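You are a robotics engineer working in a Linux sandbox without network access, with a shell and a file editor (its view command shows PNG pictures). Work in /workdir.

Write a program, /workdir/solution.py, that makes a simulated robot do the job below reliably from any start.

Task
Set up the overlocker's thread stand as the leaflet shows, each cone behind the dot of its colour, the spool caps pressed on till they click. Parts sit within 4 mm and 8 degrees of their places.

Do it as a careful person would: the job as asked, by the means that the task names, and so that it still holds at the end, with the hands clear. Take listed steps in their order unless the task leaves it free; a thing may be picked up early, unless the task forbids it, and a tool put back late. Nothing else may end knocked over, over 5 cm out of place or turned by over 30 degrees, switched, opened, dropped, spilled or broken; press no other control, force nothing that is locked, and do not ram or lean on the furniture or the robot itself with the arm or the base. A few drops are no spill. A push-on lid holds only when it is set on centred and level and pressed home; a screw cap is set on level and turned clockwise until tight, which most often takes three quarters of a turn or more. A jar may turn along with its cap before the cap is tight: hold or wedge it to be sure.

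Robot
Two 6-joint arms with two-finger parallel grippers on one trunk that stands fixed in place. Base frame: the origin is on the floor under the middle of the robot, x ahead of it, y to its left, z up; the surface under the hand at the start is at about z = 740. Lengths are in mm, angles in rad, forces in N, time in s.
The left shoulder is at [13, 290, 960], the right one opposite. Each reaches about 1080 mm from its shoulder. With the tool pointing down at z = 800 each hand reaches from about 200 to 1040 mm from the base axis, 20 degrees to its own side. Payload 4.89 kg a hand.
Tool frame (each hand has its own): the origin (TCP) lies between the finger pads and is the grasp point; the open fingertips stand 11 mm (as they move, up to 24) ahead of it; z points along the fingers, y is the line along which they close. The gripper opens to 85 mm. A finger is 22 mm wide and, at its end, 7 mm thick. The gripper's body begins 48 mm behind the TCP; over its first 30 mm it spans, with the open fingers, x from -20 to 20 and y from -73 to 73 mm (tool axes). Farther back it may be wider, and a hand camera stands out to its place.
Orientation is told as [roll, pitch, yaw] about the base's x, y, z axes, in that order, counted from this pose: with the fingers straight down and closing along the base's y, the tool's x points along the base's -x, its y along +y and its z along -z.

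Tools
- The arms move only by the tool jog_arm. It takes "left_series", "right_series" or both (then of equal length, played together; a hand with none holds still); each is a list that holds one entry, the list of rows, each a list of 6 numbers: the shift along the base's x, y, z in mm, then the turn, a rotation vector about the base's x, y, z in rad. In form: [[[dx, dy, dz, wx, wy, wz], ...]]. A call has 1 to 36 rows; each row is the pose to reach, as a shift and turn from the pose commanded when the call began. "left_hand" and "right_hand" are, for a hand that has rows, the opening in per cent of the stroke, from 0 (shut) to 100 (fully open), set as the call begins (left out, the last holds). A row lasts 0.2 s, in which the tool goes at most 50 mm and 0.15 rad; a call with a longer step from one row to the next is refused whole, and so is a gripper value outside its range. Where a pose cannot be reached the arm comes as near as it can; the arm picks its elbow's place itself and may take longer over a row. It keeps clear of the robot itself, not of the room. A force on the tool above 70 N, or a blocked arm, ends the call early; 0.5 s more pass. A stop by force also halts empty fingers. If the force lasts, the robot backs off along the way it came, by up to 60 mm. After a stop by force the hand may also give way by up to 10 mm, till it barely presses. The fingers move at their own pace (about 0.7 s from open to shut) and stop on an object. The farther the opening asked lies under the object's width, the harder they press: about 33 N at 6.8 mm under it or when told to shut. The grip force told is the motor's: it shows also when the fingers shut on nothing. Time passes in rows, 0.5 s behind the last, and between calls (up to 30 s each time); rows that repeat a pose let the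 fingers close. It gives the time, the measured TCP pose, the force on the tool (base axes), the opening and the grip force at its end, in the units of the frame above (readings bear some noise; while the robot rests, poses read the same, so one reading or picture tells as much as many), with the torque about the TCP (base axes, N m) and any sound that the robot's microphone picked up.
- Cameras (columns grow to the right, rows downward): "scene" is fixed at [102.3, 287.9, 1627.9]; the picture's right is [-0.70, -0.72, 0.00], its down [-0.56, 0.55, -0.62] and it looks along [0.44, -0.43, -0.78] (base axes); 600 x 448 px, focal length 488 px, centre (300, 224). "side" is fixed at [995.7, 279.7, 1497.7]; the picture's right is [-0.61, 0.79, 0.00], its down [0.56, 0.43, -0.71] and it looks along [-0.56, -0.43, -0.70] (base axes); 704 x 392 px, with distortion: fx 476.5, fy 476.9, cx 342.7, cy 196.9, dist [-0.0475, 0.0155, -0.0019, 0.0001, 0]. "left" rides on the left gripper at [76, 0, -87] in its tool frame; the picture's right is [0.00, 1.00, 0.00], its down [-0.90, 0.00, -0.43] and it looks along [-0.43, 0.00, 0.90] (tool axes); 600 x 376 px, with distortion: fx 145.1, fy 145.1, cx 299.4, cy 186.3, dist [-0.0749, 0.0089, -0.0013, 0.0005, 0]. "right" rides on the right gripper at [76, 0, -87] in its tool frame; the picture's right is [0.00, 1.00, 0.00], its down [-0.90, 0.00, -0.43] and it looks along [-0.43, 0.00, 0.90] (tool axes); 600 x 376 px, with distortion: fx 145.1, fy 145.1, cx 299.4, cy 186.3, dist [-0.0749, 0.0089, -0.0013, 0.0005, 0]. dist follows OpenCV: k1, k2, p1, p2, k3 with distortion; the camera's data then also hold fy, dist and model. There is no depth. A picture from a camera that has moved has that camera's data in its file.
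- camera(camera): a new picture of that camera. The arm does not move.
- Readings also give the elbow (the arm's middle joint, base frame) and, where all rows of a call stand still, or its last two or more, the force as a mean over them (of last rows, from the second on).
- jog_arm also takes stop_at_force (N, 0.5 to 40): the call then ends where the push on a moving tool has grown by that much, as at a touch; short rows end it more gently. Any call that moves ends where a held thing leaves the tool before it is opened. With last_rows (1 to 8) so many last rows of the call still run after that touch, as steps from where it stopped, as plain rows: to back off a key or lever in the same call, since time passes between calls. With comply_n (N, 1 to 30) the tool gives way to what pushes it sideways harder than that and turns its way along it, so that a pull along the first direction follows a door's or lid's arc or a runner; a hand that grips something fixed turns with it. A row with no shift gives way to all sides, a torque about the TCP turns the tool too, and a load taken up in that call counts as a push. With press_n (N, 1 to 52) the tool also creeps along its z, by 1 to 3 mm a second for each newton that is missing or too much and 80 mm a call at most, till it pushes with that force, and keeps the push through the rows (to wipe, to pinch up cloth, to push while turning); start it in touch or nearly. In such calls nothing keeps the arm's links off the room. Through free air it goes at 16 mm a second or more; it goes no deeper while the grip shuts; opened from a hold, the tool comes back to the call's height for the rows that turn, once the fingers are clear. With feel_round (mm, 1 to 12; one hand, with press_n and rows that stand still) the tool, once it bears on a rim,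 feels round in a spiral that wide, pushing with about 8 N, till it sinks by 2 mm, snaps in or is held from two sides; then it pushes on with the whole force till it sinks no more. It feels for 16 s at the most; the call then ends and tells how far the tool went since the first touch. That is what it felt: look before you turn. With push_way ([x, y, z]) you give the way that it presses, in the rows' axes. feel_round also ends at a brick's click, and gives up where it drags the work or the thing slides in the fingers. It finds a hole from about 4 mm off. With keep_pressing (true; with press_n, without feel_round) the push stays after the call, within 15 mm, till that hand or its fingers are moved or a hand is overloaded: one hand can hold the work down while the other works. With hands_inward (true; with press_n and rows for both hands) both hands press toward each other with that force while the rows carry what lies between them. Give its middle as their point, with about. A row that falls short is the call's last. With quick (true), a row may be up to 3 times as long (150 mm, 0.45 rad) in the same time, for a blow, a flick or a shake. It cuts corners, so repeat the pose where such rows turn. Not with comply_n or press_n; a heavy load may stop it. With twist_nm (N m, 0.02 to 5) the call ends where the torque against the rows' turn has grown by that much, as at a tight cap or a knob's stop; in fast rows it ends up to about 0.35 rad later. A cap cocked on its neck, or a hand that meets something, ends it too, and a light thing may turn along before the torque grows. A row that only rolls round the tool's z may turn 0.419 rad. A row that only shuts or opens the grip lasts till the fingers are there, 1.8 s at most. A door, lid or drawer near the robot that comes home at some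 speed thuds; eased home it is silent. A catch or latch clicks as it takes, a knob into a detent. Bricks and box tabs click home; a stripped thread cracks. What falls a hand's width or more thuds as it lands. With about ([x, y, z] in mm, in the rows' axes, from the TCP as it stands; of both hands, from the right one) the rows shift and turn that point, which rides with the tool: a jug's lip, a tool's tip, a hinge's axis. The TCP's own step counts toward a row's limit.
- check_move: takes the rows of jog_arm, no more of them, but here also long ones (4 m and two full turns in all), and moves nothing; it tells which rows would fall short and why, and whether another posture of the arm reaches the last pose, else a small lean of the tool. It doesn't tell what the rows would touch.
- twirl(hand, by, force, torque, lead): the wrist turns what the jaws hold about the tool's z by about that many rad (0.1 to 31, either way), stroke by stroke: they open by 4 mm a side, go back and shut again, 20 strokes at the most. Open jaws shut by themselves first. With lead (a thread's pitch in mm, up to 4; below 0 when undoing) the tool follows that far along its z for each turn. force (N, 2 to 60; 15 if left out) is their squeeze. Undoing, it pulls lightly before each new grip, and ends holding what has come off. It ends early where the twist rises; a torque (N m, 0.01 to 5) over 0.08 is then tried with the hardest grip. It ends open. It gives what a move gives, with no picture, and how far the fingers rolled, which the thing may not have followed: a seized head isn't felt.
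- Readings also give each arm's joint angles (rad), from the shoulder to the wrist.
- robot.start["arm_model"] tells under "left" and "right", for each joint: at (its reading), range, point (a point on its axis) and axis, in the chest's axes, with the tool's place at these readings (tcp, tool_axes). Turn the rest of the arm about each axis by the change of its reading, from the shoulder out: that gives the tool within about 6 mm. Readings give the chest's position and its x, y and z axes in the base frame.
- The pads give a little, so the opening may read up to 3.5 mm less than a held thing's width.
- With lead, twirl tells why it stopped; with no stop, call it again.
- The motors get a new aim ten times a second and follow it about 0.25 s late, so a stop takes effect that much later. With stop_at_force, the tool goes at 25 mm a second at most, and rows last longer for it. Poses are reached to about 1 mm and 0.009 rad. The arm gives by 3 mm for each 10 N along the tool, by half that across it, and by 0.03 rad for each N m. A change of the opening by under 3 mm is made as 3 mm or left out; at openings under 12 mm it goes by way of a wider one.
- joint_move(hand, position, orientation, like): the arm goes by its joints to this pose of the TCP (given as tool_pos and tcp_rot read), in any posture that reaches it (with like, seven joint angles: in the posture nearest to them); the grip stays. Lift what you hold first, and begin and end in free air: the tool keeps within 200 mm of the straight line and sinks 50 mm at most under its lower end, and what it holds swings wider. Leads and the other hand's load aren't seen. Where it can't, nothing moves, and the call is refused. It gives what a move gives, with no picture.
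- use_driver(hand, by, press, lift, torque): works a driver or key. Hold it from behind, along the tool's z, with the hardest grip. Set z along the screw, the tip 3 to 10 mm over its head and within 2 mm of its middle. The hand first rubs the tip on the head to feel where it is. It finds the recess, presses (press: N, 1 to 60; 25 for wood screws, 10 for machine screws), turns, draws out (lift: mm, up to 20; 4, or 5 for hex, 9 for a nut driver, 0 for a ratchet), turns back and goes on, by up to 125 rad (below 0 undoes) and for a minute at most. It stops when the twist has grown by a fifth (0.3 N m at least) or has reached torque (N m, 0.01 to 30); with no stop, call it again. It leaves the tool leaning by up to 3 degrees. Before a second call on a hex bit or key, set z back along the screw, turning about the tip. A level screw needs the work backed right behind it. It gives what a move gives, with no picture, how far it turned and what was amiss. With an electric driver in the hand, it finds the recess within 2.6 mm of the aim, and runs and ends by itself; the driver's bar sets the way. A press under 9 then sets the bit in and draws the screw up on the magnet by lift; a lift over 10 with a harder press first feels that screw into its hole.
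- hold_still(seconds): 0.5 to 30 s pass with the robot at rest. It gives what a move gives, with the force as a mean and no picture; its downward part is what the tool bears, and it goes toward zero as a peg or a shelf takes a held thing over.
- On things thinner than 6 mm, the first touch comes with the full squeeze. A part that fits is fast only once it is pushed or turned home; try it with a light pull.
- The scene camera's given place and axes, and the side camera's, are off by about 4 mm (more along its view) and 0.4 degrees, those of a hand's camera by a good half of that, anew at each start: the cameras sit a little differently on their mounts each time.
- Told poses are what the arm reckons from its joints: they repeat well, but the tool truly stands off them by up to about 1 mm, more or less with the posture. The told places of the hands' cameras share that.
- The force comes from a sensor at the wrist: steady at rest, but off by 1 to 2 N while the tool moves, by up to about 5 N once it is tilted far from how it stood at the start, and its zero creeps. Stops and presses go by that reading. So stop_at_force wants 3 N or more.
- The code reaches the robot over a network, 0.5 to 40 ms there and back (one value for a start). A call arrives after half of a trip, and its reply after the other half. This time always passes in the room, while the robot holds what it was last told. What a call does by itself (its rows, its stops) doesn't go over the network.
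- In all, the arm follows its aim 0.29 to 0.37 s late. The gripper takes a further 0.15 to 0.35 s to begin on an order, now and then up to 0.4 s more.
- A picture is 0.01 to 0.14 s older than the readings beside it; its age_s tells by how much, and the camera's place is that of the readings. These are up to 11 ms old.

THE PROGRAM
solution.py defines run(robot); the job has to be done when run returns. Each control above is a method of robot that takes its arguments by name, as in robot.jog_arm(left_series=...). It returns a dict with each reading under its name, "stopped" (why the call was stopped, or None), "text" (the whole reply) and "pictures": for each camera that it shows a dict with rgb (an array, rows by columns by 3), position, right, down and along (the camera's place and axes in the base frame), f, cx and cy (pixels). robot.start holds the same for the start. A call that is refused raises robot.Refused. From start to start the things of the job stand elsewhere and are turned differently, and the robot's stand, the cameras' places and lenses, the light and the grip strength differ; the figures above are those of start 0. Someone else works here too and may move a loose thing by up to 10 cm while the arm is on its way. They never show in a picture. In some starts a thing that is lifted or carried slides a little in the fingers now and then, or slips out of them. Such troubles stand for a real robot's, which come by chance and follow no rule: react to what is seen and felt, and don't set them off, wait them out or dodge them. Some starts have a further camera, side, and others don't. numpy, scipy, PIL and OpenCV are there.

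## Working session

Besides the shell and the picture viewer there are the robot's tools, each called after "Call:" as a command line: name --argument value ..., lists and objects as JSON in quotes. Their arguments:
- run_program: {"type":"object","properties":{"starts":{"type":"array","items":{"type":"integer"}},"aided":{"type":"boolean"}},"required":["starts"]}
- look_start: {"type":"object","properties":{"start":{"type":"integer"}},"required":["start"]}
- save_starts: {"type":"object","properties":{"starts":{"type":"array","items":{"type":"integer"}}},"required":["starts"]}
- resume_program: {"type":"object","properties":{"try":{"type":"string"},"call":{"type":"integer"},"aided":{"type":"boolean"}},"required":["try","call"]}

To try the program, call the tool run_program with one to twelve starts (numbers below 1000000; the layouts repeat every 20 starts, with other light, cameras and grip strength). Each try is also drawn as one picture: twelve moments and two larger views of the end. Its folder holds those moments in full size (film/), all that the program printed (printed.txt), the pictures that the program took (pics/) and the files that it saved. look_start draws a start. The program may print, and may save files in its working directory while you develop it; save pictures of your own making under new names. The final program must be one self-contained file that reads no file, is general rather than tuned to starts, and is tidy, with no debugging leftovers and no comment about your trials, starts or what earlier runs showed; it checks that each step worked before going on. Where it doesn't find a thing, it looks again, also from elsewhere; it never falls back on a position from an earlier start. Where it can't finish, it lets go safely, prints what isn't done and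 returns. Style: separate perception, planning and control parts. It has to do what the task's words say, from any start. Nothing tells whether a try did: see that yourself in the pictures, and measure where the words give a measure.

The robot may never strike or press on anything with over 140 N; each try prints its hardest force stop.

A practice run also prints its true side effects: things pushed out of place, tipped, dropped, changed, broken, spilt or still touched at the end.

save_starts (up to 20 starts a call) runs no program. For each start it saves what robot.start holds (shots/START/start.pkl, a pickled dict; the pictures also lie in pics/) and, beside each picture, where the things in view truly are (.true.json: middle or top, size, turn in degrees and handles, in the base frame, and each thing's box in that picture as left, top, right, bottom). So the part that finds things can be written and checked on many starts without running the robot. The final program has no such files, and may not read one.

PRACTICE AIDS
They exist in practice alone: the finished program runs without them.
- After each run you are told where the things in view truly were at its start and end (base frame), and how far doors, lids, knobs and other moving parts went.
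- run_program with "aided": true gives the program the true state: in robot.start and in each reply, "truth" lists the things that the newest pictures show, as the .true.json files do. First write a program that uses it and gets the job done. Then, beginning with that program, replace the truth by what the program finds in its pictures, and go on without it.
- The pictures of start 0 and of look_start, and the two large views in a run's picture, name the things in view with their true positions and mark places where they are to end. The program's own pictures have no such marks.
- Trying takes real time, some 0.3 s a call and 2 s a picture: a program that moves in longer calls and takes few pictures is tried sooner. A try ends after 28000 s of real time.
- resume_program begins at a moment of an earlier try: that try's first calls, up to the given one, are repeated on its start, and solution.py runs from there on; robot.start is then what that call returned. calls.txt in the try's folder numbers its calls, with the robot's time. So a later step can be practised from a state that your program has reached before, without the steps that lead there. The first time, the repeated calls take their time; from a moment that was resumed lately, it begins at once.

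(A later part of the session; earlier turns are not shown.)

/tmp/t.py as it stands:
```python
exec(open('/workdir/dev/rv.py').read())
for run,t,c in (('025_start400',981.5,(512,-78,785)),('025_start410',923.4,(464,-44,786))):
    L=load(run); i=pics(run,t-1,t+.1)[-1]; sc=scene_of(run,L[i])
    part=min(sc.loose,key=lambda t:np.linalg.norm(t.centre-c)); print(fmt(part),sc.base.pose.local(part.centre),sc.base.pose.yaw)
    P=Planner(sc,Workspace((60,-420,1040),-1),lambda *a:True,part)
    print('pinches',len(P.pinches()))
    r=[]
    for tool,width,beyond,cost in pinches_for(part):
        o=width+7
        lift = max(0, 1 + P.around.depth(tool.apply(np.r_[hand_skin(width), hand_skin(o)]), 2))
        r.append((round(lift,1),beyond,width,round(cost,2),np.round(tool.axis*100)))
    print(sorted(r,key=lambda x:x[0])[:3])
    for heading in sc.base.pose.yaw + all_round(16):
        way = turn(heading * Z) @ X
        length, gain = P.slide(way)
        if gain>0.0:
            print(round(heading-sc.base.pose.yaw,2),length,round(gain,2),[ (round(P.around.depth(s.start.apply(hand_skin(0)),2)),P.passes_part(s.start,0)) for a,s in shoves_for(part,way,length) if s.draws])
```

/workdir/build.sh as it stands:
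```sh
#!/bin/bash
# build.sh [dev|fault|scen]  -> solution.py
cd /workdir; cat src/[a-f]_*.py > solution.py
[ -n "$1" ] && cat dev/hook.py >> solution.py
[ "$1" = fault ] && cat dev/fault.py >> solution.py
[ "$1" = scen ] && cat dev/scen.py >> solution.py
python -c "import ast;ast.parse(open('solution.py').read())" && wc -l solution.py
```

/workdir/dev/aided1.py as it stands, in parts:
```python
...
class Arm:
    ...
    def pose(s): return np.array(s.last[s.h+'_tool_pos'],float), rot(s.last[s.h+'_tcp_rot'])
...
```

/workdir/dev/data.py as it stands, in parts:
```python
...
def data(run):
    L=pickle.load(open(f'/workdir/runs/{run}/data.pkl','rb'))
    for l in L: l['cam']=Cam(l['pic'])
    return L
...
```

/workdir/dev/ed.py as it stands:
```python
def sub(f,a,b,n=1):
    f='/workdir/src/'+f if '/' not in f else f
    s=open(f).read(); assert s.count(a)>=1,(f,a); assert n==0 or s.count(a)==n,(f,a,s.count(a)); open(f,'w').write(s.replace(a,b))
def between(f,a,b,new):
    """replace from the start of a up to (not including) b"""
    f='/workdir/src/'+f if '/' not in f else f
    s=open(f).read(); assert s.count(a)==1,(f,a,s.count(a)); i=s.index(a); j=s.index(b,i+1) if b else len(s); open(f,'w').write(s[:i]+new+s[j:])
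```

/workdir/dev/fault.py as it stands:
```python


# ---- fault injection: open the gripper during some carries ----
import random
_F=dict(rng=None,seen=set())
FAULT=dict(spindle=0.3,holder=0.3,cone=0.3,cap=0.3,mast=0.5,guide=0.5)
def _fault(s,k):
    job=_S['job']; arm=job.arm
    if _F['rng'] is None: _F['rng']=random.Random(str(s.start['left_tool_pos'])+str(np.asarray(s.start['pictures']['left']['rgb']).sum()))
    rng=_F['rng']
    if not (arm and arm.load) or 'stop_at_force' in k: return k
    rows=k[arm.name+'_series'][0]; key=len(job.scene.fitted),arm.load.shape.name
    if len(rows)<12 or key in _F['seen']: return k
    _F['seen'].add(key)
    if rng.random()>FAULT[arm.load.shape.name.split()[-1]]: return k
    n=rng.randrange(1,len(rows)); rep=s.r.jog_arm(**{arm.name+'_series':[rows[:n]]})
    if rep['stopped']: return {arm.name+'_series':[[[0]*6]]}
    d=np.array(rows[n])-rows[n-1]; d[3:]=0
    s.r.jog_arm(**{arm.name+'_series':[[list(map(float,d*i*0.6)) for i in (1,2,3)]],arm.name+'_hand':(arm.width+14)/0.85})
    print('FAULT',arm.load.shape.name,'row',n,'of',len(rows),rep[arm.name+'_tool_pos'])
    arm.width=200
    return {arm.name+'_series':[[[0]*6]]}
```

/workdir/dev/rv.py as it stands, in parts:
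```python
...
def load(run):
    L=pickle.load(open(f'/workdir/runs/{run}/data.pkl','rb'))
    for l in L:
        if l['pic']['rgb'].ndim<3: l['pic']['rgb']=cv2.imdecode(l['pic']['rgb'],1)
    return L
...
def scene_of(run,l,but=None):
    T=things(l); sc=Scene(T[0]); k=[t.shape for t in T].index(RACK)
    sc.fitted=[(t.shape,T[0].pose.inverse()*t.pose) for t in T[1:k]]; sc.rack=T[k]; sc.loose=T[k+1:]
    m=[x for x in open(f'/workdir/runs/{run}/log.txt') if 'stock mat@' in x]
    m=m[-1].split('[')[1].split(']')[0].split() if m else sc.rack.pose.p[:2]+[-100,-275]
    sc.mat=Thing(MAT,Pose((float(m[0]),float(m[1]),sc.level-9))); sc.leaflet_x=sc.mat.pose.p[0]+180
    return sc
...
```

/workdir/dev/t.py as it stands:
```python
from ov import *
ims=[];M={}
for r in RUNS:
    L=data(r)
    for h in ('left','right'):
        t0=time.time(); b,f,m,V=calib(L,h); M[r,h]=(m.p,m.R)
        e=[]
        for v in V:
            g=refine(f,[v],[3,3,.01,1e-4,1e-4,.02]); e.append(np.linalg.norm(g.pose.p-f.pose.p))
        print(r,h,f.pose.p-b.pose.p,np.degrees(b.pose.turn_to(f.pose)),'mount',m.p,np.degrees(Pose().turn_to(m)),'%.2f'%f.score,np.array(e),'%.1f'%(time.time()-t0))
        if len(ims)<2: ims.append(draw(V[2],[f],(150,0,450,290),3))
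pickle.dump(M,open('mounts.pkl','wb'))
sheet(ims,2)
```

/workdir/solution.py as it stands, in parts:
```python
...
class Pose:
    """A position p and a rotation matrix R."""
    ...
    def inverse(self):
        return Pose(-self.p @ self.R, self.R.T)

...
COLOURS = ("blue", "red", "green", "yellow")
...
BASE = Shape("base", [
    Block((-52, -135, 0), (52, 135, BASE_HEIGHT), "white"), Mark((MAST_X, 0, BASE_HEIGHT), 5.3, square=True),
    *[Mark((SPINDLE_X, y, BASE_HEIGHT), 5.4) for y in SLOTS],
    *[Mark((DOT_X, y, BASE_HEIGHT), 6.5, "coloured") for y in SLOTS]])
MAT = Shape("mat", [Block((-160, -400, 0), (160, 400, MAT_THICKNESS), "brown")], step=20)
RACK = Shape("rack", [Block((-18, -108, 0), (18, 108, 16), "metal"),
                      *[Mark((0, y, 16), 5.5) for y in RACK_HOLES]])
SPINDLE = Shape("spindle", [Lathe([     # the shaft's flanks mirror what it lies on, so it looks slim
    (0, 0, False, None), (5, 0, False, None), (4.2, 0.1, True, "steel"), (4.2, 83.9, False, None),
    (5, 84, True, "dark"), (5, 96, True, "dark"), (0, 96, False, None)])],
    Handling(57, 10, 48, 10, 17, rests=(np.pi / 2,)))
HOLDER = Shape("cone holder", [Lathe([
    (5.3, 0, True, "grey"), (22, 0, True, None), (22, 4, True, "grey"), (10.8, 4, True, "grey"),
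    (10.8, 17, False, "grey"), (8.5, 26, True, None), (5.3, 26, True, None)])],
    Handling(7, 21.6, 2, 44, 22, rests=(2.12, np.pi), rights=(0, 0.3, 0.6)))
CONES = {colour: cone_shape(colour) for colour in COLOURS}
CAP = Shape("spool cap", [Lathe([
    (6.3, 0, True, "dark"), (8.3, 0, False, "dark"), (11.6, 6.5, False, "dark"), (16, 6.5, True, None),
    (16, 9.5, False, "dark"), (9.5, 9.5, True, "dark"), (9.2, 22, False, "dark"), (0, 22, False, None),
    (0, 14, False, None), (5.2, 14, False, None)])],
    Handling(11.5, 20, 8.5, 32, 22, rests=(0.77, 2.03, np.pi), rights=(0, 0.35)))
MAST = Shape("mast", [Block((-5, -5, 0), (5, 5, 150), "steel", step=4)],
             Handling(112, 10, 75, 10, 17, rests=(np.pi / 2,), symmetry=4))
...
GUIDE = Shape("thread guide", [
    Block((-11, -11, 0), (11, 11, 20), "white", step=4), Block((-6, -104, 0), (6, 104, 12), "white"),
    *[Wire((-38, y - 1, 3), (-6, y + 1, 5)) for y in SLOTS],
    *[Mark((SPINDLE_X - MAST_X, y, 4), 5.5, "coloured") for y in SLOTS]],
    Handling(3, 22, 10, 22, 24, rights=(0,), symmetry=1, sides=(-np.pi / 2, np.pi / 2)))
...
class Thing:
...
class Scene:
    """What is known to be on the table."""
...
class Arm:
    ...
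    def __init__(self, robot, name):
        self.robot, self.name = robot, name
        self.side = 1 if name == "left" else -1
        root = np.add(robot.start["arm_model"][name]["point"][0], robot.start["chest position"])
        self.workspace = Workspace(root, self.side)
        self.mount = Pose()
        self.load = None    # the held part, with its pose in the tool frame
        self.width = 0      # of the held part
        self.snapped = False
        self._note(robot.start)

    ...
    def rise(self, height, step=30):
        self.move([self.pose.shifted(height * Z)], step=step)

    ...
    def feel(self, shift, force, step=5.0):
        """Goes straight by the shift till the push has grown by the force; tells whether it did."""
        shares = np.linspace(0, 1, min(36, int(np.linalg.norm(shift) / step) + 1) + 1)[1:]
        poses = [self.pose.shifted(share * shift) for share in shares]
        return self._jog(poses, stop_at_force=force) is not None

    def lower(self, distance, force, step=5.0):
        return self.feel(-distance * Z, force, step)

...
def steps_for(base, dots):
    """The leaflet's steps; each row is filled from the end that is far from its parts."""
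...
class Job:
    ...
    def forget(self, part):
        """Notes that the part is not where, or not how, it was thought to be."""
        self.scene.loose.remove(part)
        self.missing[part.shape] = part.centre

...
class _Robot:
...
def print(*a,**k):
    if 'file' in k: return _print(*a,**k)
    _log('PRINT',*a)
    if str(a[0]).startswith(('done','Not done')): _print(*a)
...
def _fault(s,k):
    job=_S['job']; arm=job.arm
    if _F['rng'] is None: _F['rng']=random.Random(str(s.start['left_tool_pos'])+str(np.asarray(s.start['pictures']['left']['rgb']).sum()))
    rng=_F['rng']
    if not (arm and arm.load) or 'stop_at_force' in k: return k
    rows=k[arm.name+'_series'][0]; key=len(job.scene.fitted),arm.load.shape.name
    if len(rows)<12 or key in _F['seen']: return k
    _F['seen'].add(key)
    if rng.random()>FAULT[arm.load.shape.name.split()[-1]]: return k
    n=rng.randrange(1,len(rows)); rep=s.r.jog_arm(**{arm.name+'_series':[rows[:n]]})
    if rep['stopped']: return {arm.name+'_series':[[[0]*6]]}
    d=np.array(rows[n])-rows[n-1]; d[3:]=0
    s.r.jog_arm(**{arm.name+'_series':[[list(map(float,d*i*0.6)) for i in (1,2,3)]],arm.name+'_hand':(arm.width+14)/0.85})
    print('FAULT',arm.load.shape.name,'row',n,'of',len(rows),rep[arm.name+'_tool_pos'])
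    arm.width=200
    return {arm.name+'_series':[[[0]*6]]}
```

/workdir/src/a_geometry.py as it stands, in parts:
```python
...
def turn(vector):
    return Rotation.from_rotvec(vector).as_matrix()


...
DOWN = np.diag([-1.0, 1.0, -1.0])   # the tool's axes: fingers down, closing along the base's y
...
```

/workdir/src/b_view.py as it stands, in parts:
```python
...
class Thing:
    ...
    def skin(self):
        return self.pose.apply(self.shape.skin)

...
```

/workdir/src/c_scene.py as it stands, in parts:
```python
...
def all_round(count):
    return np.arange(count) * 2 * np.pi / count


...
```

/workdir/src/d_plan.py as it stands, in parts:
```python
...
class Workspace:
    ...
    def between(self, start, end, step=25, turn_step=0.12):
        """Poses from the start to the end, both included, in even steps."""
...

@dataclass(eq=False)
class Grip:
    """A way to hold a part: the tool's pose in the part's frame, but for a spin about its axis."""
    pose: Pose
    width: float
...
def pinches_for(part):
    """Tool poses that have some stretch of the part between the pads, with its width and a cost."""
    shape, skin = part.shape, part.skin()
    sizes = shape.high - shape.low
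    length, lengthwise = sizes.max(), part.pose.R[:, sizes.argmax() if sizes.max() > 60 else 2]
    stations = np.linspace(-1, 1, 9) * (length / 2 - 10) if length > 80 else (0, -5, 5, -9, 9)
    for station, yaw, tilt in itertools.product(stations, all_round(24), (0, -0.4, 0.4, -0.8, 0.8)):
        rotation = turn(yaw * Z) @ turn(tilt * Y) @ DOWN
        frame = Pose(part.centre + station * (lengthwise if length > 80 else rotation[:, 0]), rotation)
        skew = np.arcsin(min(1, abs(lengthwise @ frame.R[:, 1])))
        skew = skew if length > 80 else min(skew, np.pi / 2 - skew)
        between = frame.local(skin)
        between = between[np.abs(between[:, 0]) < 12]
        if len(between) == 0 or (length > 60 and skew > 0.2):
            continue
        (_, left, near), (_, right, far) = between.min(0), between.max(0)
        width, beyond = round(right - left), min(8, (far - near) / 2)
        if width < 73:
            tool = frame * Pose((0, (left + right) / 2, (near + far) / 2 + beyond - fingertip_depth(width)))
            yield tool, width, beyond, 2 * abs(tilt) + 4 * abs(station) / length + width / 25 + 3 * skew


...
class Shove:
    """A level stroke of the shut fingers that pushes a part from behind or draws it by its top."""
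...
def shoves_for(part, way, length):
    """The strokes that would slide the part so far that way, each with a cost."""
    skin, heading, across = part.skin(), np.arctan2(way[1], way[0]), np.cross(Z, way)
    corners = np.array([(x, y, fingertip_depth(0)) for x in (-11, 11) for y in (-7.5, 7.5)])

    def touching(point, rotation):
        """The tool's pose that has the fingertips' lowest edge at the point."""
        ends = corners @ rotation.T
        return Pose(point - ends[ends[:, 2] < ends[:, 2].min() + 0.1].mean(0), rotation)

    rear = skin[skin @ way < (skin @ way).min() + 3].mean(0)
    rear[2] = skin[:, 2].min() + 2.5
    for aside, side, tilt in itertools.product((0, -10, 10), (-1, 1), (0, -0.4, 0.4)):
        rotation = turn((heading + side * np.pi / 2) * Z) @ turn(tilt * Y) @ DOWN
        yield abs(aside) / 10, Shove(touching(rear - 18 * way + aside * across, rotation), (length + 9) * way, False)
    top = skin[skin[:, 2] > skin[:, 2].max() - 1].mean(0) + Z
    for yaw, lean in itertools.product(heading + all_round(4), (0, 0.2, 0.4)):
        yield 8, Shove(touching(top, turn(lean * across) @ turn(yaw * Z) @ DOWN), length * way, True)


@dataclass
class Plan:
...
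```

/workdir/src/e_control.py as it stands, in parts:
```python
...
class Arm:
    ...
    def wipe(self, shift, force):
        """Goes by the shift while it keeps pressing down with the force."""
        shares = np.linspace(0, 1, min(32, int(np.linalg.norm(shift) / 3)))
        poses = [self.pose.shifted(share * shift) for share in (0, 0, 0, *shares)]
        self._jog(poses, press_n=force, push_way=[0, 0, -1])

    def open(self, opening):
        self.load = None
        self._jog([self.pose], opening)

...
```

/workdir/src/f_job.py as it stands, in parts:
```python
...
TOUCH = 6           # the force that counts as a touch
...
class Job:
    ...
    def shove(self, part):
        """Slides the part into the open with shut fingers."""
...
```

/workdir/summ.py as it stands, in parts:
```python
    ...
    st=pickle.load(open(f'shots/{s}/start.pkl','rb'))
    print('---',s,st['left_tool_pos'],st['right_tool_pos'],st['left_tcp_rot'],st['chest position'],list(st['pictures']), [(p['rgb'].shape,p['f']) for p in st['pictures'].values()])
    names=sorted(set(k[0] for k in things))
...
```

```bash
cd /workdir && cat > /tmp/e.py <<'E'
exec(open('/workdir/dev/ed.py').read())
sub('d_plan.py','(0, -5, 5, -9, 9)','(0, -5, 5, -10, 10)')
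between('d_plan.py','    top = skin[skin[:, 2] > skin','\n\n@dataclass\nclass Plan','''    top = skin[skin[:, 2] > skin[:, 2].max() - 1]
    lead = min(6, 0.7 * (top @ way - top.mean(0) @ way).max())
    for yaw, lean in itertools.product(heading + all_round(8), (0, 0.2, 0.4, 0.6, 0.8)):
        rotation = turn(lean * across) @ turn(yaw * Z) @ DOWN
        yield 8, Shove(touching(top.mean(0) + lead * way + Z, rotation), length * way, True)
''')
E
python /tmp/e.py; python /tmp/t.py | cut -c1-700
```

```text
spool cap@[512.8 -78.  784.4] ax[   0    0 -100] s0.00 [-31.9  61.9  34.6] -0.00017157297501138377
pinches 0
[(53.1, 8, 32, np.float64(2.53), array([   0.,    0., -100.])), (53.1, 8, 32, np.float64(2.53), array([   0.,    0., -100.])), (53.5, 8, 32, np.float64(3.33), array([-39.,   0., -92.]))]
1.96 60 0.83 [(23, True), (33, True), (28, True), (32, True), (34, True), (23, True), (38, True), (31, True), (32, True), (31, True), (23, True), (16, True), (21, True), (24, True), (22, True), (23, True), (38, True), (20, True), (19, True), (28, True), (23, True), (33, True), (28, True), (32, True), (34, True), (23, True), (38, True), (31, True), (32, True), (31, True), (23, True), (16, True), (21, True), (24, True), (22, True), (23, True), (38, True), (20, True), (19, True), (28, True)]
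2.36 40 0.88 [(23, True), (25, True), (23, True), (23, True), (18, True), (13, True), (38, True), (23, True), (21, True), (15, True), (23, True), (16, True), (-1, True), (-8, True), (-23, True), (13, True), (38, True), (28, True), (14, True), (15, True), (23, True), (25, True), (23, True), (23, True), (18, True), (13, True), (38, True), (23, True), (21, True), (15, True), (23, True), (16, True), (-1, True), (-8, True), (-23, True), (13, True), (38, True), (28, True), (14, True), (15, True)]
2.75 30 0.93 [(23, True), (34, True), (17, True), (4, True), (-23, True), (23, True), (30, True), (16, True), (-9, True), (-23, True), (23, True), (16, True), (-3, True), (-23, True), (-23, True), (23, True), (34, True), (29, True), (2, True), (-23, True), (23, True), (34, True), (17, True), (4, True), (-23, True), (23, True), (30, True), (16, True), (-9, True), (-23, True), (23, True), (16, True), (-3, True), (-23, True), (-23, True), (23, True), (34, True), (29, True), (2, True), (-23, True)]
3.14 30 0.93 [(13, True), (27, True), (24, True), (-18, True), (-23, True), (23, True), (18, True), (3, True), (-17, True), (-23, True), (13, True), (26, True), (9, True), (-23, True), (-23, True), (23, True), (36, True), (17, True), (12, True), (-23, True), (13, True), (27, True), (24, True), (-18, True), (-23, True), (23, True), (18, True), (3, True), (-17, True), (-23, True), (13, True), (26, True), (9, True), (-23, True), (-23, True), (23, True), (36, True), (17, True), (12, True), (-23, True)]
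3.53 30 0.9 [(23, True), (21, True), (17, True), (-9, True), (-21, True), (23, True), (27, True), (15, True), (2, True), (-23, True), (23, True), (16, True), (-5, True), (-23, True), (-23, True), (23, True), (42, True), (31, True), (27, True), (-4, True), (23, True), (21, True), (17, True), (-9, True), (-21, True), (23, True), (27, True), (15, True), (2, True), (-23, True), (23, True), (16, True), (-5, True), (-23, True), (-23, True), (23, True), (42, True), (31, True), (27, True), (-4, True)]
3.93 40 0.88 [(23, True), (24, True), (23, True), (19, True), (9, True), (32, True), (26, True), (17, True), (17, True), (15, True), (23, True), (13, True), (11, True), (4, True), (-18, True), (32, True), (30, True), (40, True), (33, True), (28, True), (23, True), (24, True), (23, True), (19, True), (9, True), (32, True), (26, True), (17, True), (17, True), (15, True), (23, True), (13, True), (11, True), (4, True), (-18, True), (32, True), (30, True), (40, True), (33, True), (28, True)]
4.32 60 0.87 [(30, True), (25, True), (28, True), (29, True), (30, True), (22, True), (26, True), (17, True), (27, True), (28, True), (23, True), (16, True), (19, True), (30, True), (21, True), (32, True), (28, True), (29, True), (33, True), (34, True), (30, True), (25, True), (28, True), (29, True), (30, True), (22, True), (26, True), (17, True), (27, True), (28, True), (23, True), (16, True), (19, True), (30, True), (21, True), (32, True), (28, True), (29, True), (33, True), (34, True)]
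spool cap@[464.2 -44.4 786.2] ax[ 55 -70 -44] s0.00 [ 19.4 -54.6  36.8] 0.0017726042054212344
pinches 2
[(2.3, 8, 29, np.float64(5.56), array([-39.,   0., -92.])), (2.3, 8, 29, np.float64(5.56), array([-39.,   0., -92.])), (20.3, 8, 29, np.float64(4.76), array([   0.,    0., -100.]))]
0.0 30 0.95 [(2, True), (28, True), (17, True), (12, True), (-31, True), (8, True), (21, True), (16, True), (-24, True), (-31, True), (2, True), (20, True), (17, True), (-27, True), (-31, True), (0, True), (28, True), (24, True), (21, True), (9, True), (2, True), (28, True), (17, True), (12, True), (-31, True), (8, True), (21, True), (16, True), (-24, True), (-31, True), (2, True), (20, True), (17, True), (-27, True), (-31, True), (0, True), (28, True), (24, True), (21, True), (9, True)]
0.39 30 0.95 [(2, True), (20, True), (15, True), (12, True), (-31, True), (8, True), (20, True), (18, True), (-13, True), (-32, True), (2, True), (-2, True), (-14, True), (-27, True), (-31, True), (0, True), (28, True), (24, True), (23, True), (19, True), (2, True), (20, True), (15, True), (12, True), (-31, True), (8, True), (20, True), (18, True), (-13, True), (-32, True), (2, True), (-2, True), (-14, True), (-27, True), (-31, True), (0, True), (28, True), (24, True), (23, True), (19, True)]
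0.79 30 0.7 [(8, True), (7, True), (4, True), (-4, True), (-11, True), (23, True), (1, True), (0, True), (-6, True), (-8, True), (0, True), (-7, True), (-9, True), (-14, True), (-31, True), (7, True), (22, True), (21, True), (21, True), (19, True), (8, True), (7, True), (4, True), (-4, True), (-11, True), (23, True), (1, True), (0, True), (-6, True), (-8, True), (0, True), (-7, True), (-9, True), (-14, True), (-31, True), (7, True), (22, True), (21, True), (21, True), (19, True)]
1.18 50 0.83 [(8, True), (10, True), (10, True), (9, True), (13, True), (2, True), (-6, True), (2, True), (2, True), (4, True), (2, True), (3, True), (4, True), (2, True), (-1, True), (23, True), (10, True), (11, True), (16, True), (22, True), (8, True), (10, True), (10, True), (9, True), (13, True), (2, True), (-6, True), (2, True), (2, True), (13, True), (2, True), (3, True), (4, True), (2, True), (-1, True), (23, True), (10, True), (11, True), (16, True), (22, True)]
5.11 60 0.89 [(2, True), (29, True), (23, True), (19, True), (18, True), (0, True), (36, True), (30, True), (20, True), (20, True), (8, True), (28, True), (17, True), (-3, True), (-5, True), (8, True), (22, True), (16, True), (-1, True), (0, True), (2, True), (29, True), (23, True), (19, True), (18, True), (0, True), (36, True), (30, True), (20, True), (20, True), (8, True), (28, True), (17, True), (-3, True), (-5, True), (8, True), (22, True), (16, True), (-1, True), (0, True)]
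5.5 30 0.86 [(0, True), (27, True), (23, True), (18, True), (-2, True), (2, True), (36, True), (30, True), (18, True), (12, True), (8, True), (20, True), (-14, True), (-31, True), (-31, True), (23, True), (35, True), (30, True), (18, True), (1, True), (0, True), (27, True), (23, True), (18, True), (-2, True), (2, True), (36, True), (30, True), (18, True), (12, True), (8, True), (20, True), (-14, True), (-31, True), (-31, True), (23, True), (35, True), (30, True), (18, True), (1, True)]
5.89 30 0.95 [(0, True), (27, True), (23, True), (19, True), (-31, True), (8, True), (28, True), (22, True), (7, True), (-31, True), (8, True), (20, True), (15, True), (-31, True), (-31, True), (2, True), (36, True), (30, True), (24, True), (13, True), (0, True), (27, True), (23, True), (19, True), (-31, True), (8, True), (28, True), (22, True), (7, True), (-31, True), (8, True), (20, True), (15, True), (-31, True), (-31, True), (2, True), (36, True), (30, True), (24, True), (13, True)]
```

```bash
cd /workdir && cat > dev/resume.py <<'E'


# ---- resume from a logged picture (dev) ----
def _restore(job):
    SH={s.name:s for s in [BASE,RACK,SPINDLE,HOLDER,CAP,MAST,GUIDE,*CONES.values()]}
    L=pickle.load(open(f'/workdir/runs/{RUN}/data.pkl','rb')); L=[l for l in L if l['clock']<=T0+.06]; l=L[-1]
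    T=[Thing(SH[n],Pose(p,R)) for n,p,R in l['things']]; sc=Scene(T[0]); k=[t.shape for t in T].index(RACK)
    sc.fitted=[(t.shape,T[0].pose.inverse()*t.pose) for t in T[1:k]]; sc.rack=T[k]; sc.loose=T[k+1:]
    m=[x for x in open(f'/workdir/runs/{RUN}/log.txt') if 'stock mat@' in x][-1].split('[')[1].split(']')[0].split()
    sc.mat=Thing(MAT,Pose((float(m[0]),float(m[1]),sc.level-9))); sc.leaflet_x=sc.mat.pose.p[0]+180
    job.scene=sc; job.arm=getattr(job,l['h'])
    for x in L: getattr(job,x['h']).mount=Pose(*x['mount'])
    job.steps=steps_for(sc.base,COLOURS)
    for s in job.steps: s.done=any(sh is s.shape and np.linalg.norm(p.p-s.seat.p)<1 for sh,p in sc.fitted)
    job.missing.update({SH[n]:np.array(p,float) for n,p in MISSING})
    for n in FORGET: job.forget([t for t in sc.loose if t.shape.name==n][-1])
Job.get_to_know_table=_restore
_Robot0=_Robot.__init__
def _init(s,r):
    _Robot0(s,r); s.start=dict(r.start)
    if 'left_tool_pos' not in s.start or 'right_tool_pos' not in s.start: s.start.update(r.hold_still(seconds=0.5))
    s.start.setdefault('chest position',[0,0,960])
    s.start.setdefault('arm_model',{n:dict(point=[[60,420*k,80]]) for n,k in (('left',1),('right',-1))})
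_Robot.__init__=_init
E
cat > dev/res.sh <<'E'
#!/bin/bash
# res.sh run t0 [missing python list] [forget list]
cd /workdir; ./build.sh dev; echo "RUN,T0,MISSING,FORGET='$1',$2,${3:-[]},${4:-[]}" >> solution.py; cat dev/resume.py >> solution.py
grep " $2 s" runs/$1/calls.txt
E
chmod +x dev/res.sh; python - <<'E'
import pickle
s=pickle.load(open('/workdir/shots/1000/start.pkl','rb')); print(s['arm_model']['left']['point'][0],s['chest position'])
E
dev/res.sh 025_start400 981.5
```

```text
[60.0, 420.0, 0.0] [-0.0, 0.1, 960.2]
2272 solution.py
618 981.5 s jog_arm
619 981.5 s camera
```

```bash
cd /workdir && sed -i 's/420\*k,80/420*k,0/' dev/resume.py && dev/res.sh 025_start400 981.5
```

```text
2272 solution.py
618 981.5 s jog_arm
619 981.5 s camera
```

Call:
resume_program --try "025_start400" --call 619 --aided true

```text
start 400: the program ran to its end; ended at 2829 s after 921 calls; force stops 0; side effects: none; picture: runs/026_start400/film.png
truly, at the start (base frame, mm): thread stand base middle [545.0, -140.0, 761.0], turned -90.0 degrees; spindle middle [595.0, 225.0, 797.0], turned -90.0 degrees; cone holder middle [338.0, -417.0, 762.0], turned -74.0 degrees; overlocker cone middle [395.0, 70.0, 782.0], turned -90.0 degrees; spindle middle [595.0, 180.0, 797.0], turned -90.0 degrees; cone holder middle [450.0, -508.0, 762.0], turned 163.0 degrees; overlocker cone middle [485.0, 150.0, 782.0], turned -90.0 degrees; spindle middle [595.0, 135.0, 797.0], turned -90.0 degrees; cone holder middle [636.0, -490.0, 762.0], turned -180.0 degrees; overlocker cone middle [495.0, 60.0, 782.0], turned -90.0 degrees; spindle middle [595.0, 90.0, 797.0], turned -90.0 degrees; cone holder middle [442.0, -374.0, 762.0], turned -170.0 degrees; overlocker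 cone middle [395.0, 160.0, 782.0], turned -90.0 degrees; square mast middle [595.0, 45.0, 824.0], turned -90.0 degrees; thread guide middle [401.0, -140.0, 759.0], turned -90.0 degrees; spool cap middle [550.0, -340.0, 760.0], turned -90.0 degrees
truly, at the end (base frame, mm): thread stand base middle [545.0, -140.0, 761.0], turned -90.0 degrees; spindle middle [537.0, -236.0, 803.0], turned -88.0 degrees; cone holder middle [537.0, -172.0, 786.0], turned -103.0 degrees; overlocker cone middle [538.0, -43.0, 810.0], turned -89.0 degrees; cone holder middle [537.0, -43.0, 786.0], turned 163.0 degrees; overlocker cone middle [538.0, -108.0, 810.0], turned -89.0 degrees; spindle middle [537.0, -107.0, 803.0], turned -90.0 degrees; cone holder middle [537.0, -108.0, 786.0], turned -148.0 degrees; overlocker cone middle [537.0, -171.0, 810.0], turned -90.0 degrees; spindle middle [537.0, -44.0, 803.0], turned -93.0 degrees; cone holder middle [537.0, -236.0, 786.0], turned 170.0 degrees; overlocker cone middle [536.0, -237.0, 810.0], turned 179.0 degrees; square mast middle [581.0, -140.0, 830.0], turned -90.0 degrees; thread guide middle [561.0, -140.0, 899.0], turned -90.0 degrees; spool cap middle [537.0, -172.0, 848.0], turned -72.0 degrees; spool cap middle [537.0, -44.0, 848.0], turned -60.0 degrees
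Not done: spool cap at -96 mm along the base
done 17/18 clock 2829 cpu 331 calls 921 pics 234 taps {}
```

```bash
cd /workdir && grep -v "   jog\|   pic\|   check" runs/026_start400/log.txt | cut -c1-260 | head -60; grep -n "shove" runs/026_start400/log.txt | cut -c1-200 | head
```

```text
0.0 locate [spool cap] -> spool cap@[512.8 -78.  784.4] ax[   0    0 -100] s0.00 cpu0.0
984.4 measure [spool cap@[512.8 -77.5 784.6] ax[   0    0 -100] s0.91 (err [-24.2  94.5 -63.4] tilt 0), [View], 4] -> True cpu0.1
984.4 to_seat  -> None cpu0.0
984.4 to_mat  -> None cpu0.6
998.4 measure [spool cap@[512.7 -78.3 784.7] ax[   0    0 -100] s0.90 (err [-24.3  93.7 -63.3] tilt 0), [View], 4] -> True cpu0.1
998.4 to_seat  -> None cpu0.0
998.4 to_mat  -> None cpu0.6
998.4 to_mat  -> None cpu0.7
998.4 to_mat  -> None cpu0.6
998.4 in_the_way [spool cap@[512.7 -78.3 784.7] ax[   0    0 -100] s0.90 (err [-24.3  93.7 -63.3] tilt 0)] -> [] cpu1.3
998.4 shove  -> Shove(start=<<run_path>.Pose object at 0x7f92cf63b2f0>, shift=array([-27.7,  11.5,   0. ]), draws=True) cpu1.6
1016.3 make_room [spool cap@[512.7 -78.3 784.7] ax[   0    0 -100] s0.90 (err [-24.3  93.7 -63.3] tilt 0)] -> None cpu3.0
1016.3 attempt [spool cap at -96 mm along the base] -> False cpu4.7
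1026.2 follow_base True base@[ 543.8 -141.4  761.7] ax[  0   0 100] s0.86 (err [-1.2 -1.4  0.7] tilt 0)
1026.2 find_strays  -> [spool cap@[513.6 -78.6 784.4] ax[   0    0 -100] s0.75 (err [-23.4  93.4 -63.6] tilt 0), spool cap@[295.9   4.4 755.1] ax[-62 -32  72] s0.33 (err [-241.1  176.4  -92.9] tilt 0), spool cap@[297.9 -74.9 751.7] ax[  0   0 100] s0.26 (err [
1042.0 examine  -> spool cap@[514.  -78.4 784.8] ax[   0    0 -100] s0.75 (err [-23.   93.6 -63.2] tilt 0) cpu2.6
1042.0 locate [spool cap] -> spool cap@[514.  -78.4 784.8] ax[   0    0 -100] s0.75 (err [-23.   93.6 -63.2] tilt 0) cpu7.1
1047.7 measure [spool cap@[514.1 -78.7 784.6] ax[   0    0 -100] s0.86 (err [-22.9  93.3 -63.4] tilt 0), [View], 4] -> True cpu0.1
1047.7 to_seat  -> None cpu0.0
1047.7 to_mat  -> None cpu0.7
1061.7 measure [spool cap@[514.4 -77.7 784.7] ax[   0    0 -100] s0.91 (err [-22.6  94.3 -63.3] tilt 0), [View], 4] -> True cpu0.1
1061.7 to_seat  -> None cpu0.0
1061.7 to_mat  -> None cpu0.6
1061.7 to_mat  -> None cpu0.7
1061.7 to_mat  -> None cpu0.6
1061.7 in_the_way [spool cap@[514.4 -77.7 784.7] ax[   0    0 -100] s0.91 (err [-22.6  94.3 -63.3] tilt 0)] -> [] cpu1.3
1061.7 shove  -> Shove(start=<<run_path>.Pose object at 0x7f92cf65e510>, shift=array([-30. ,   0.1,   0. ]), draws=True) cpu1.9
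1079.0 make_room [spool cap@[514.4 -77.7 784.7] ax[   0    0 -100] s0.91 (err [-22.6  94.3 -63.3] tilt 0)] -> None cpu3.3
1079.0 attempt [spool cap at -96 mm along the base] -> False cpu12.1
1088.3 follow_base True base@[ 544.9 -140.   761.5] ax[  0   0 100] s0.85 (err [-0.1  0.   0.5] tilt 0)
1088.3 find_strays  -> [spool cap@[514.4 -77.8 784.4] ax[   0    0 -100] s0.78 (err [-22.6  94.2 -63.6] tilt 0), spool cap@[307.4 -89.  786.7] ax[ 23 -87 -44] s0.19 (err [-229.6   83.   -61.3] tilt 0), spool cap@[301.2 -55.9 788.4] ax[-56 -22  80] s0.17 (err [
1104.9 examine  -> spool cap@[514.5 -77.8 784.6] ax[   0    0 -100] s0.75 (err [-22.5  94.2 -63.4] tilt 0) cpu2.6
1104.9 locate [spool cap] -> spool cap@[514.5 -77.8 784.6] ax[   0    0 -100] s0.75 (err [-22.5  94.2 -63.4] tilt 0) cpu7.8
1110.3 measure [spool cap@[514.3 -77.6 784.5] ax[   0    0 -100] s0.92 (err [-22.7  94.4 -63.5] tilt 0), [View], 4] -> True cpu0.1
1110.3 to_seat  -> None cpu0.0
1110.3 to_mat  -> None cpu0.6
1124.3 measure [spool cap@[514.2 -78.7 784.5] ax[   0    0 -100] s0.88 (err [-22.8  93.3 -63.5] tilt 0), [View], 4] -> True cpu0.1
1124.3 to_seat  -> None cpu0.0
1124.3 to_mat  -> None cpu0.6
1124.3 to_mat  -> None cpu0.6
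1124.3 to_mat  -> None cpu0.6
1124.3 in_the_way [spool cap@[514.2 -78.7 784.5] ax[   0    0 -100] s0.88 (err [-22.8  93.3 -63.5] tilt 0)] -> [] cpu1.3
1124.3 shove  -> Shove(start=<<run_path>.Pose object at 0x7f92cf67fb90>, shift=array([-30.,  -0.,   0.]), draws=True) cpu1.6
1143.0 make_room [spool cap@[514.2 -78.7 784.5] ax[   0    0 -100] s0.88 (err [-22.8  93.3 -63.5] tilt 0)] -> None cpu2.9
1143.0 attempt [spool cap at -96 mm along the base] -> False cpu12.5
1152.3 follow_base True base@[ 543.9 -141.3  761.7] ax[  0   0 100] s0.84 (err [-1.1 -1.3  0.7] tilt 0)
1152.3 find_strays  -> [spool cap@[515.  -78.9 784.5] ax[   0    0 -100] s0.75 (err [-22.   93.1 -63.5] tilt 0), spool cap@[ 292.4 -109.3  751.7] ax[  0   0 100] s0.33 (err [-244.6   62.7  -96.3] tilt 0), spool cap@[297.  -87.4 755.1] ax[-69  -6  72] s0.28 (er
1168.4 examine  -> spool cap@[515.6 -78.6 784.9] ax[   0    0 -100] s0.73 (err [-21.4  93.4 -63.1] tilt 0) cpu2.7
1168.4 locate [spool cap] -> spool cap@[515.6 -78.6 784.9] ax[   0    0 -100] s0.73 (err [-21.4  93.4 -63.1] tilt 0) cpu7.5
1174.2 measure [spool cap@[515.5 -78.8 784.6] ax[   0    0 -100] s0.82 (err [-21.5  93.2 -63.4] tilt 0), [View], 4] -> True cpu0.1
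1174.2 to_seat  -> None cpu0.0
1174.2 to_mat  -> None cpu0.7
1188.3 measure [spool cap@[515.9 -77.9 784.7] ax[   0    0 -100] s0.88 (err [-21.1  94.1 -63.3] tilt 0), [View], 4] -> True cpu0.1
1188.3 to_seat  -> None cpu0.0
1188.3 to_mat  -> None cpu0.7
1188.3 to_mat  -> None cpu0.7
1188.3 to_mat  -> None cpu0.7
1188.3 in_the_way [spool cap@[515.9 -77.9 784.7] ax[   0    0 -100] s0.88 (err [-21.1  94.1 -63.3] tilt 0)] -> [] cpu1.4
1188.3 shove  -> Shove(start=<<run_path>.Pose object at 0x7f92ce644950>, shift=array([-30. ,   0.1,   0. ]), draws=True) cpu1.8
1205.9 make_room [spool cap@[515.9 -77.9 784.7] ax[   0    0 -100] s0.88 (err [-21.1  94.1 -63.3] tilt 0)] -> None cpu3.2
16:998.4 shove  -> Shove(start=<<run_path>.Pose object at 0x7f92cf63b2f0>, shift=array([-27.7,  11.5,   0. ]), draws=True) cpu1.6
53:1061.7 shove  -> Shove(start=<<run_path>.Pose object at 0x7f92cf65e510>, shift=array([-30. ,   0.1,   0. ]), draws=True) cpu1.9
90:1124.3 shove  -> Shove(start=<<run_path>.Pose object at 0x7f92cf67fb90>, shift=array([-30.,  -0.,   0.]), draws=True) cpu1.6
127:1188.3 shove  -> Shove(start=<<run_path>.Pose object at 0x7f92ce644950>, shift=array([-30. ,   0.1,   0. ]), draws=True) cpu1.8
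164:1251.1 shove  -> Shove(start=<<run_path>.Pose object at 0x7f92cf67cd70>, shift=array([-27.7,  11.5,   0. ]), draws=True) cpu1.6
201:1315.0 shove  -> Shove(start=<<run_path>.Pose object at 0x7f92ce6c8590>, shift=array([-30. ,   0.1,   0. ]), draws=True) cpu1.2
238:1376.6 shove  -> Shove(start=<<run_path>.Pose object at 0x7f92ce62cd10>, shift=array([-27.7,  11.5,   0. ]), draws=True) cpu1.5
275:1439.9 shove  -> Shove(start=<<run_path>.Pose object at 0x7f92ce6b8c50>, shift=array([-30. ,   0.1,   0. ]), draws=True) cpu1.3
312:1502.4 shove  -> Shove(start=<<run_path>.Pose object at 0x7f92ce620cb0>, shift=array([-30.,  -0.,   0.]), draws=True) cpu1.5
350:1570.2 shove  -> Shove(start=<<run_path>.Pose object at 0x7f92ce7b18b0>, shift=array([-30. ,   0.1,   0. ]), draws=True) cpu1.0
```

```bash
cd /workdir && sed -n '16,27p;53,64p' runs/026_start400/log.txt | cut -c1-330; grep "   jog" runs/026_start400/log.txt | grep -i "press" | cut -c1-260 | head -30
```

```text
998.4 shove  -> Shove(start=<<run_path>.Pose object at 0x7f92cf63b2f0>, shift=array([-27.7,  11.5,   0. ]), draws=True) cpu1.6
1008.2    jog l 24 [499.2, -72.3, 868.5] [0.002, -0.799, -0.393] F [0.6, 0.4, -0.6] gap 0.0 
1012.0    jog l 16 [499.0, -72.4, 822.1] [0.002, -0.799, -0.393] F [-0.2, 0.5, 0.1] gap 0.0 
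1015.0    jog l 12 [471.1, -61.0, 814.4] [0.002, -0.799, -0.393] F [0.2, 0.1, -0.3] gap 0.0 
1016.3    jog l 3 [471.2, -61.1, 861.1] [0.002, -0.799, -0.393] F [0.7, 0.5, -0.5] gap 0.0 
1016.3 make_room [spool cap@[512.7 -78.3 784.7] ax[   0    0 -100] s0.90 (err [-24.3  93.7 -63.3] tilt 0)] -> None cpu3.0
1016.3 attempt [spool cap at -96 mm along the base] -> False cpu4.7
1020.2    jog l 16 [566.7, 9.0, 927.2] [0.002, 0.0, 0.002] F [-0.2, -0.6, 0.2] gap 85.1 
1020.2    pic 2
1023.2    jog l 11 [587.2, -131.4, 926.8] [0.002, 0.0, 0.002] F [-0.3, 0.6, 0.0] gap 85.1 
1023.2    pic 3
1026.2    jog l 11 [467.5, -61.7, 926.8] [0.002, 0.0, 0.002] F [-0.1, -0.4, 0.2] gap 85.1 
1061.7 shove  -> Shove(start=<<run_path>.Pose object at 0x7f92cf65e510>, shift=array([-30. ,   0.1,   0. ]), draws=True) cpu1.9
1070.9    jog r 22 [504.7, -77.7, 870.1] [-0.004, -0.603, 0.0] F [-1.2, 1.9, 1.1] gap 0.0 
1074.7    jog r 16 [504.9, -77.9, 822.6] [-0.004, -0.603, 0.0] F [-1.2, 2.1, 1.7] gap 0.0 
1077.8    jog r 12 [474.9, -77.9, 818.8] [-0.004, -0.603, 0.0] F [-0.9, 1.6, 1.1] gap 0.0 
1079.0    jog r 3 [474.9, -77.9, 865.6] [-0.004, -0.603, 0.0] F [-1.0, 1.4, 0.9] gap 0.0 
1079.0 make_room [spool cap@[514.4 -77.7 784.7] ax[   0    0 -100] s0.91 (err [-22.6  94.3 -63.3] tilt 0)] -> None cpu3.3
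1079.0 attempt [spool cap at -96 mm along the base] -> False cpu12.1
1082.3    jog r 13 [570.7, -147.5, 927.6] [0.005, 0.003, 0.0] F [-0.1, 0.1, 0.9] gap 84.8 
1082.3    pic 10
1085.3    jog r 11 [590.7, -7.8, 927.0] [-0.002, -0.003, 0.0] F [-0.8, -0.2, 0.2] gap 84.8 
1085.3    pic 11
1088.3    jog r 11 [471.0, -78.3, 926.9] [-0.002, -0.003, 0.0] F [-0.7, -0.1, 0.6] gap 84.8 
```

```bash
cd /workdir && cat > /tmp/e.py <<'E'
exec(open('/workdir/dev/ed.py').read())
between('f_job.py','                touched = arm.lower(hover, TOUCH / 2','                    arm.feel(shove.shift','''                if shove.draws:
                    arm.lower(hover + 10, TOUCH / 2, step=3)
                    arm.wipe(shove.shift, TOUCH / 2)
                else:
                    if arm.lower(hover, TOUCH):
                        arm.rise(2)
''')
E
python /tmp/e.py; dev/res.sh 025_start400 981.5; echo "ATTEMPTS=4" >> solution.py
```

```text
2272 solution.py
618 981.5 s jog_arm
619 981.5 s camera
```

Call:
resume_program --try "025_start400" --call 619 --aided true

```text
start 400: the program ran to its end; ended at 1549 s after 291 calls; force stops 0; side effects: none; picture: runs/027_start400/film.png
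truly, at the start (base frame, mm): thread stand base middle [545.0, -140.0, 761.0], turned -90.0 degrees; spindle middle [595.0, 225.0, 797.0], turned -90.0 degrees; cone holder middle [338.0, -417.0, 762.0], turned -74.0 degrees; overlocker cone middle [395.0, 70.0, 782.0], turned -90.0 degrees; spindle middle [595.0, 180.0, 797.0], turned -90.0 degrees; cone holder middle [450.0, -508.0, 762.0], turned 163.0 degrees; overlocker cone middle [485.0, 150.0, 782.0], turned -90.0 degrees; spindle middle [595.0, 135.0, 797.0], turned -90.0 degrees; cone holder middle [636.0, -490.0, 762.0], turned -180.0 degrees; overlocker cone middle [495.0, 60.0, 782.0], turned -90.0 degrees; spindle middle [595.0, 90.0, 797.0], turned -90.0 degrees; cone holder middle [442.0, -374.0, 762.0], turned -170.0 degrees; overlocker cone middle [395.0, 160.0, 782.0], turned -90.0 degrees; square mast middle [595.0, 45.0, 824.0], turned -90.0 degrees; thread guide middle [401.0, -140.0, 759.0], turned -90.0 degrees; spool cap middle [550.0, -340.0, 760.0], turned -90.0 degrees
truly, at the end (base frame, mm): thread stand base middle [545.0, -140.0, 761.0], turned -90.0 degrees; spindle middle [537.0, -236.0, 803.0], turned -88.0 degrees; overlocker cone middle [537.0, -43.0, 810.0], turned -89.0 degrees; overlocker cone middle [538.0, -108.0, 810.0], turned -89.0 degrees; overlocker cone middle [537.0, -171.0, 810.0], turned -90.0 degrees; overlocker cone middle [536.0, -237.0, 810.0], turned 179.0 degrees; square mast middle [581.0, -140.0, 830.0], turned -90.0 degrees; thread guide middle [562.0, -140.0, 899.0], turned -90.0 degrees; spool cap middle [537.0, -172.0, 848.0], turned -72.0 degrees; spool cap middle [537.0, -44.0, 848.0], turned -60.0 degrees; spool cap middle [537.0, -107.0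, 848.0], turned 20.0 degrees; spool cap middle [518.0, -76.0, 784.0], turned 16.0 degrees; spindle block middle [595.0, 135.0, 757.0], turned -90.0 degrees
Not done: spool cap at -96 mm along the base
done 17/18 clock 1549 cpu 92 calls 291 pics 74 taps {}
```

```bash
cd /workdir && grep -A5 "^[0-9.]* shove" runs/027_start400/log.txt | cut -c1-200 | head -30;  grep "locate\|PRINT" runs/027_start400/log.txt | cut -c1-200 
```

```text
998.3 shove  -> Shove(start=<<run_path>.Pose object at 0x7f46b5272930>, shift=array([-27.7,  11.5,   0. ]), draws=True) cpu1.5
1008.0    jog l 24 [498.4, -72.7, 868.3] [0.004, -0.799, -0.401] F [0.7, 0.8, 0.6] gap 0.0 
1012.4    jog l 20 [498.6, -73.0, 819.4] [0.004, -0.799, -0.401] F [-0.4, 0.0, 0.6] gap 0.0 ["stopped in row 20 (left hand): the force on the tool changed by as much as was asked; the commanded pose n
1015.4    jog l 12 [471.5, -61.4, 814.8] [0.004, -0.799, -0.401] F [0.6, 0.4, 0.7] gap 0.0 
1016.7    jog l 3 [471.6, -61.3, 861.3] [0.004, -0.799, -0.401] F [-0.4, 0.7, -0.5] gap 0.0 
1016.7 make_room [spool cap@[512.9 -78.5 784.6] ax[   0    0 -100] s0.88 (err [-2.1 -0.5  0.6] tilt 180)] -> None cpu2.8
--
1061.8 shove  -> Shove(start=<<run_path>.Pose object at 0x7f46b4ccdc10>, shift=array([-27.7,  11.6,   0. ]), draws=True) cpu1.2
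1069.7    jog r 20 [500.7, -72.3, 868.7] [-0.009, 0.796, 2.735] F [-1.3, 2.0, 2.3] gap 0.0 
1074.1    jog r 20 [501.2, -72.0, 819.2] [-0.007, 0.796, 2.735] F [-1.4, 2.3, 2.7] gap 0.0 ["stopped in row 19 (right hand): the force on the tool changed by as much as was asked; the commanded pose n
1077.1    jog r 12 [473.5, -61.0, 819.1] [-0.007, 0.796, 2.735] F [-1.0, 2.1, 2.4] gap 0.0 
1078.4    jog r 3 [473.6, -61.0, 865.9] [-0.007, 0.796, 2.735] F [-0.9, 1.8, 1.9] gap 0.0 
1078.4 make_room [spool cap@[514.8 -78.1 784.7] ax[   0    0 -100] s0.90 (err [-1.2 -0.1  0.7] tilt 180)] -> None cpu2.5
--
1126.6 shove  -> Shove(start=<<run_path>.Pose object at 0x7f46b52bb110>, shift=array([-27.7,  11.4,   0. ]), draws=True) cpu1.4
1136.1    jog l 24 [500.9, -73.2, 867.6] [-0.002, -0.8, -0.396] F [0.5, 0.6, 0.6] gap 0.0 
1137.5    jog l 4 [502.6, -73.7, 868.7] [-0.002, -0.799, -0.387] F [0.4, 0.0, -0.3] gap 0.0 
1139.0    jog l 4 [501.3, -73.4, 867.6] [-0.002, -0.799, -0.387] F [0.6, 0.8, -0.4] gap 0.0 
1143.3    jog l 20 [501.6, -73.6, 819.7] [-0.002, -0.799, -0.387] F [1.0, -0.3, 0.6] gap 0.0 ["stopped in row 19 (left hand): the force on the tool changed by as much as was asked; the commanded pose 
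1146.4    jog l 12 [473.5, -61.9, 813.5] [-0.002, -0.799, -0.387] F [0.5, 0.6, 0.0] gap 0.0 
--
1192.8 shove  -> Shove(start=<<run_path>.Pose object at 0x7f46b5296f30>, shift=array([-30. ,   0.1,   0. ]), draws=True) cpu1.2
1198.6    jog r 10 [507.3, -77.8, 868.6] [-0.4, 0.0, 1.567] F [-1.1, 0.7, 1.1] gap 0.0 
1203.1    jog r 20 [508.0, -77.3, 818.4] [-0.4, 0.001, 1.567] F [-1.3, 1.2, 1.8] gap 0.0 ["stopped in row 20 (right hand): the force on the tool changed by as much as was asked; the commanded pose now
1206.4    jog r 13 [477.6, -77.2, 816.5] [-0.4, 0.0, 1.567] F [-0.9, 1.0, 0.9] gap 0.0 
1207.6    jog r 3 [477.4, -77.3, 863.5] [-0.4, 0.0, 1.567] F [-1.4, 0.7, 0.6] gap 0.0 
1207.6 make_room [spool cap@[515.8 -77.5 784.6] ax[   0    0 -100] s0.92 (err [-0.2 -0.5  0.6] tilt 180)] -> None cpu2.4
--
1254.1 shove  -> Shove(start=<<run_path>.Pose object at 0x7f46b42dbb30>, shift=array([-30.,  -0.,   0.]), draws=True) cpu1.5
1261.6    jog l 12 [508.0, -77.4, 868.9] [0.4, 0.003, -1.569] F [-0.4, 0.6, 0.4] gap 0.0 
0.0 locate [spool cap] -> spool cap@[512.8 -78.  784.4] ax[   0    0 -100] s0.00 cpu0.0
1042.3 locate [spool cap] -> spool cap@[514.3 -78.9 784.8] ax[   0    0 -100] s0.73 (err [-0.7 -0.9  0.8] tilt 180) cpu6.8
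1107.6 locate [spool cap] -> spool cap@[515.8 -78.3 784.5] ax[   0    0 -100] s0.75 (err [-0.2 -0.3  0.5] tilt 180) cpu6.6
1173.2 locate [spool cap] -> spool cap@[515.5 -78.4 784.6] ax[   0    0 -100] s0.73 (err [-0.5 -1.4  0.6] tilt 180) cpu6.9
1234.7 locate [spool cap] -> spool cap@[516.2 -76.7 784.3] ax[   0    0 -100] s0.76 (err [0.2 0.3 0.3] tilt 180) cpu7.0
1296.9 locate [spool cap] -> spool cap@[516.6 -77.2 784.6] ax[   0    0 -100] s0.73 (err [-0.4 -1.2  0.6] tilt 180) cpu6.5
1359.2 locate [spool cap] -> spool cap@[517.  -75.8 784.5] ax[   0    0 -100] s0.76 (err [0.  0.2 0.5] tilt 180) cpu7.3
1425.2 locate [spool cap] -> spool cap@[516.9 -77.9 784.7] ax[   0    0 -100] s0.73 (err [-0.1 -0.9  0.7] tilt 180) cpu6.9
1487.5 locate [mast] -> mast@[594.3  43.2 825. ] ax[  0   0 100] s0.00 (err [-0.7 -1.8  1. ] tilt 0) cpu7.1
1518.4 locate [thread guide] -> thread guide@[ 419.  -139.8  760.2] ax[  0   0 100] s0.00 (err [-1.   0.2  1.2] tilt 0) cpu0.0
1548.9 PRINT Not done: spool cap at -96 mm along the base
1548.9 PRINT done 17/18 clock 1549 cpu 92 calls 291 pics 74 taps {}
```

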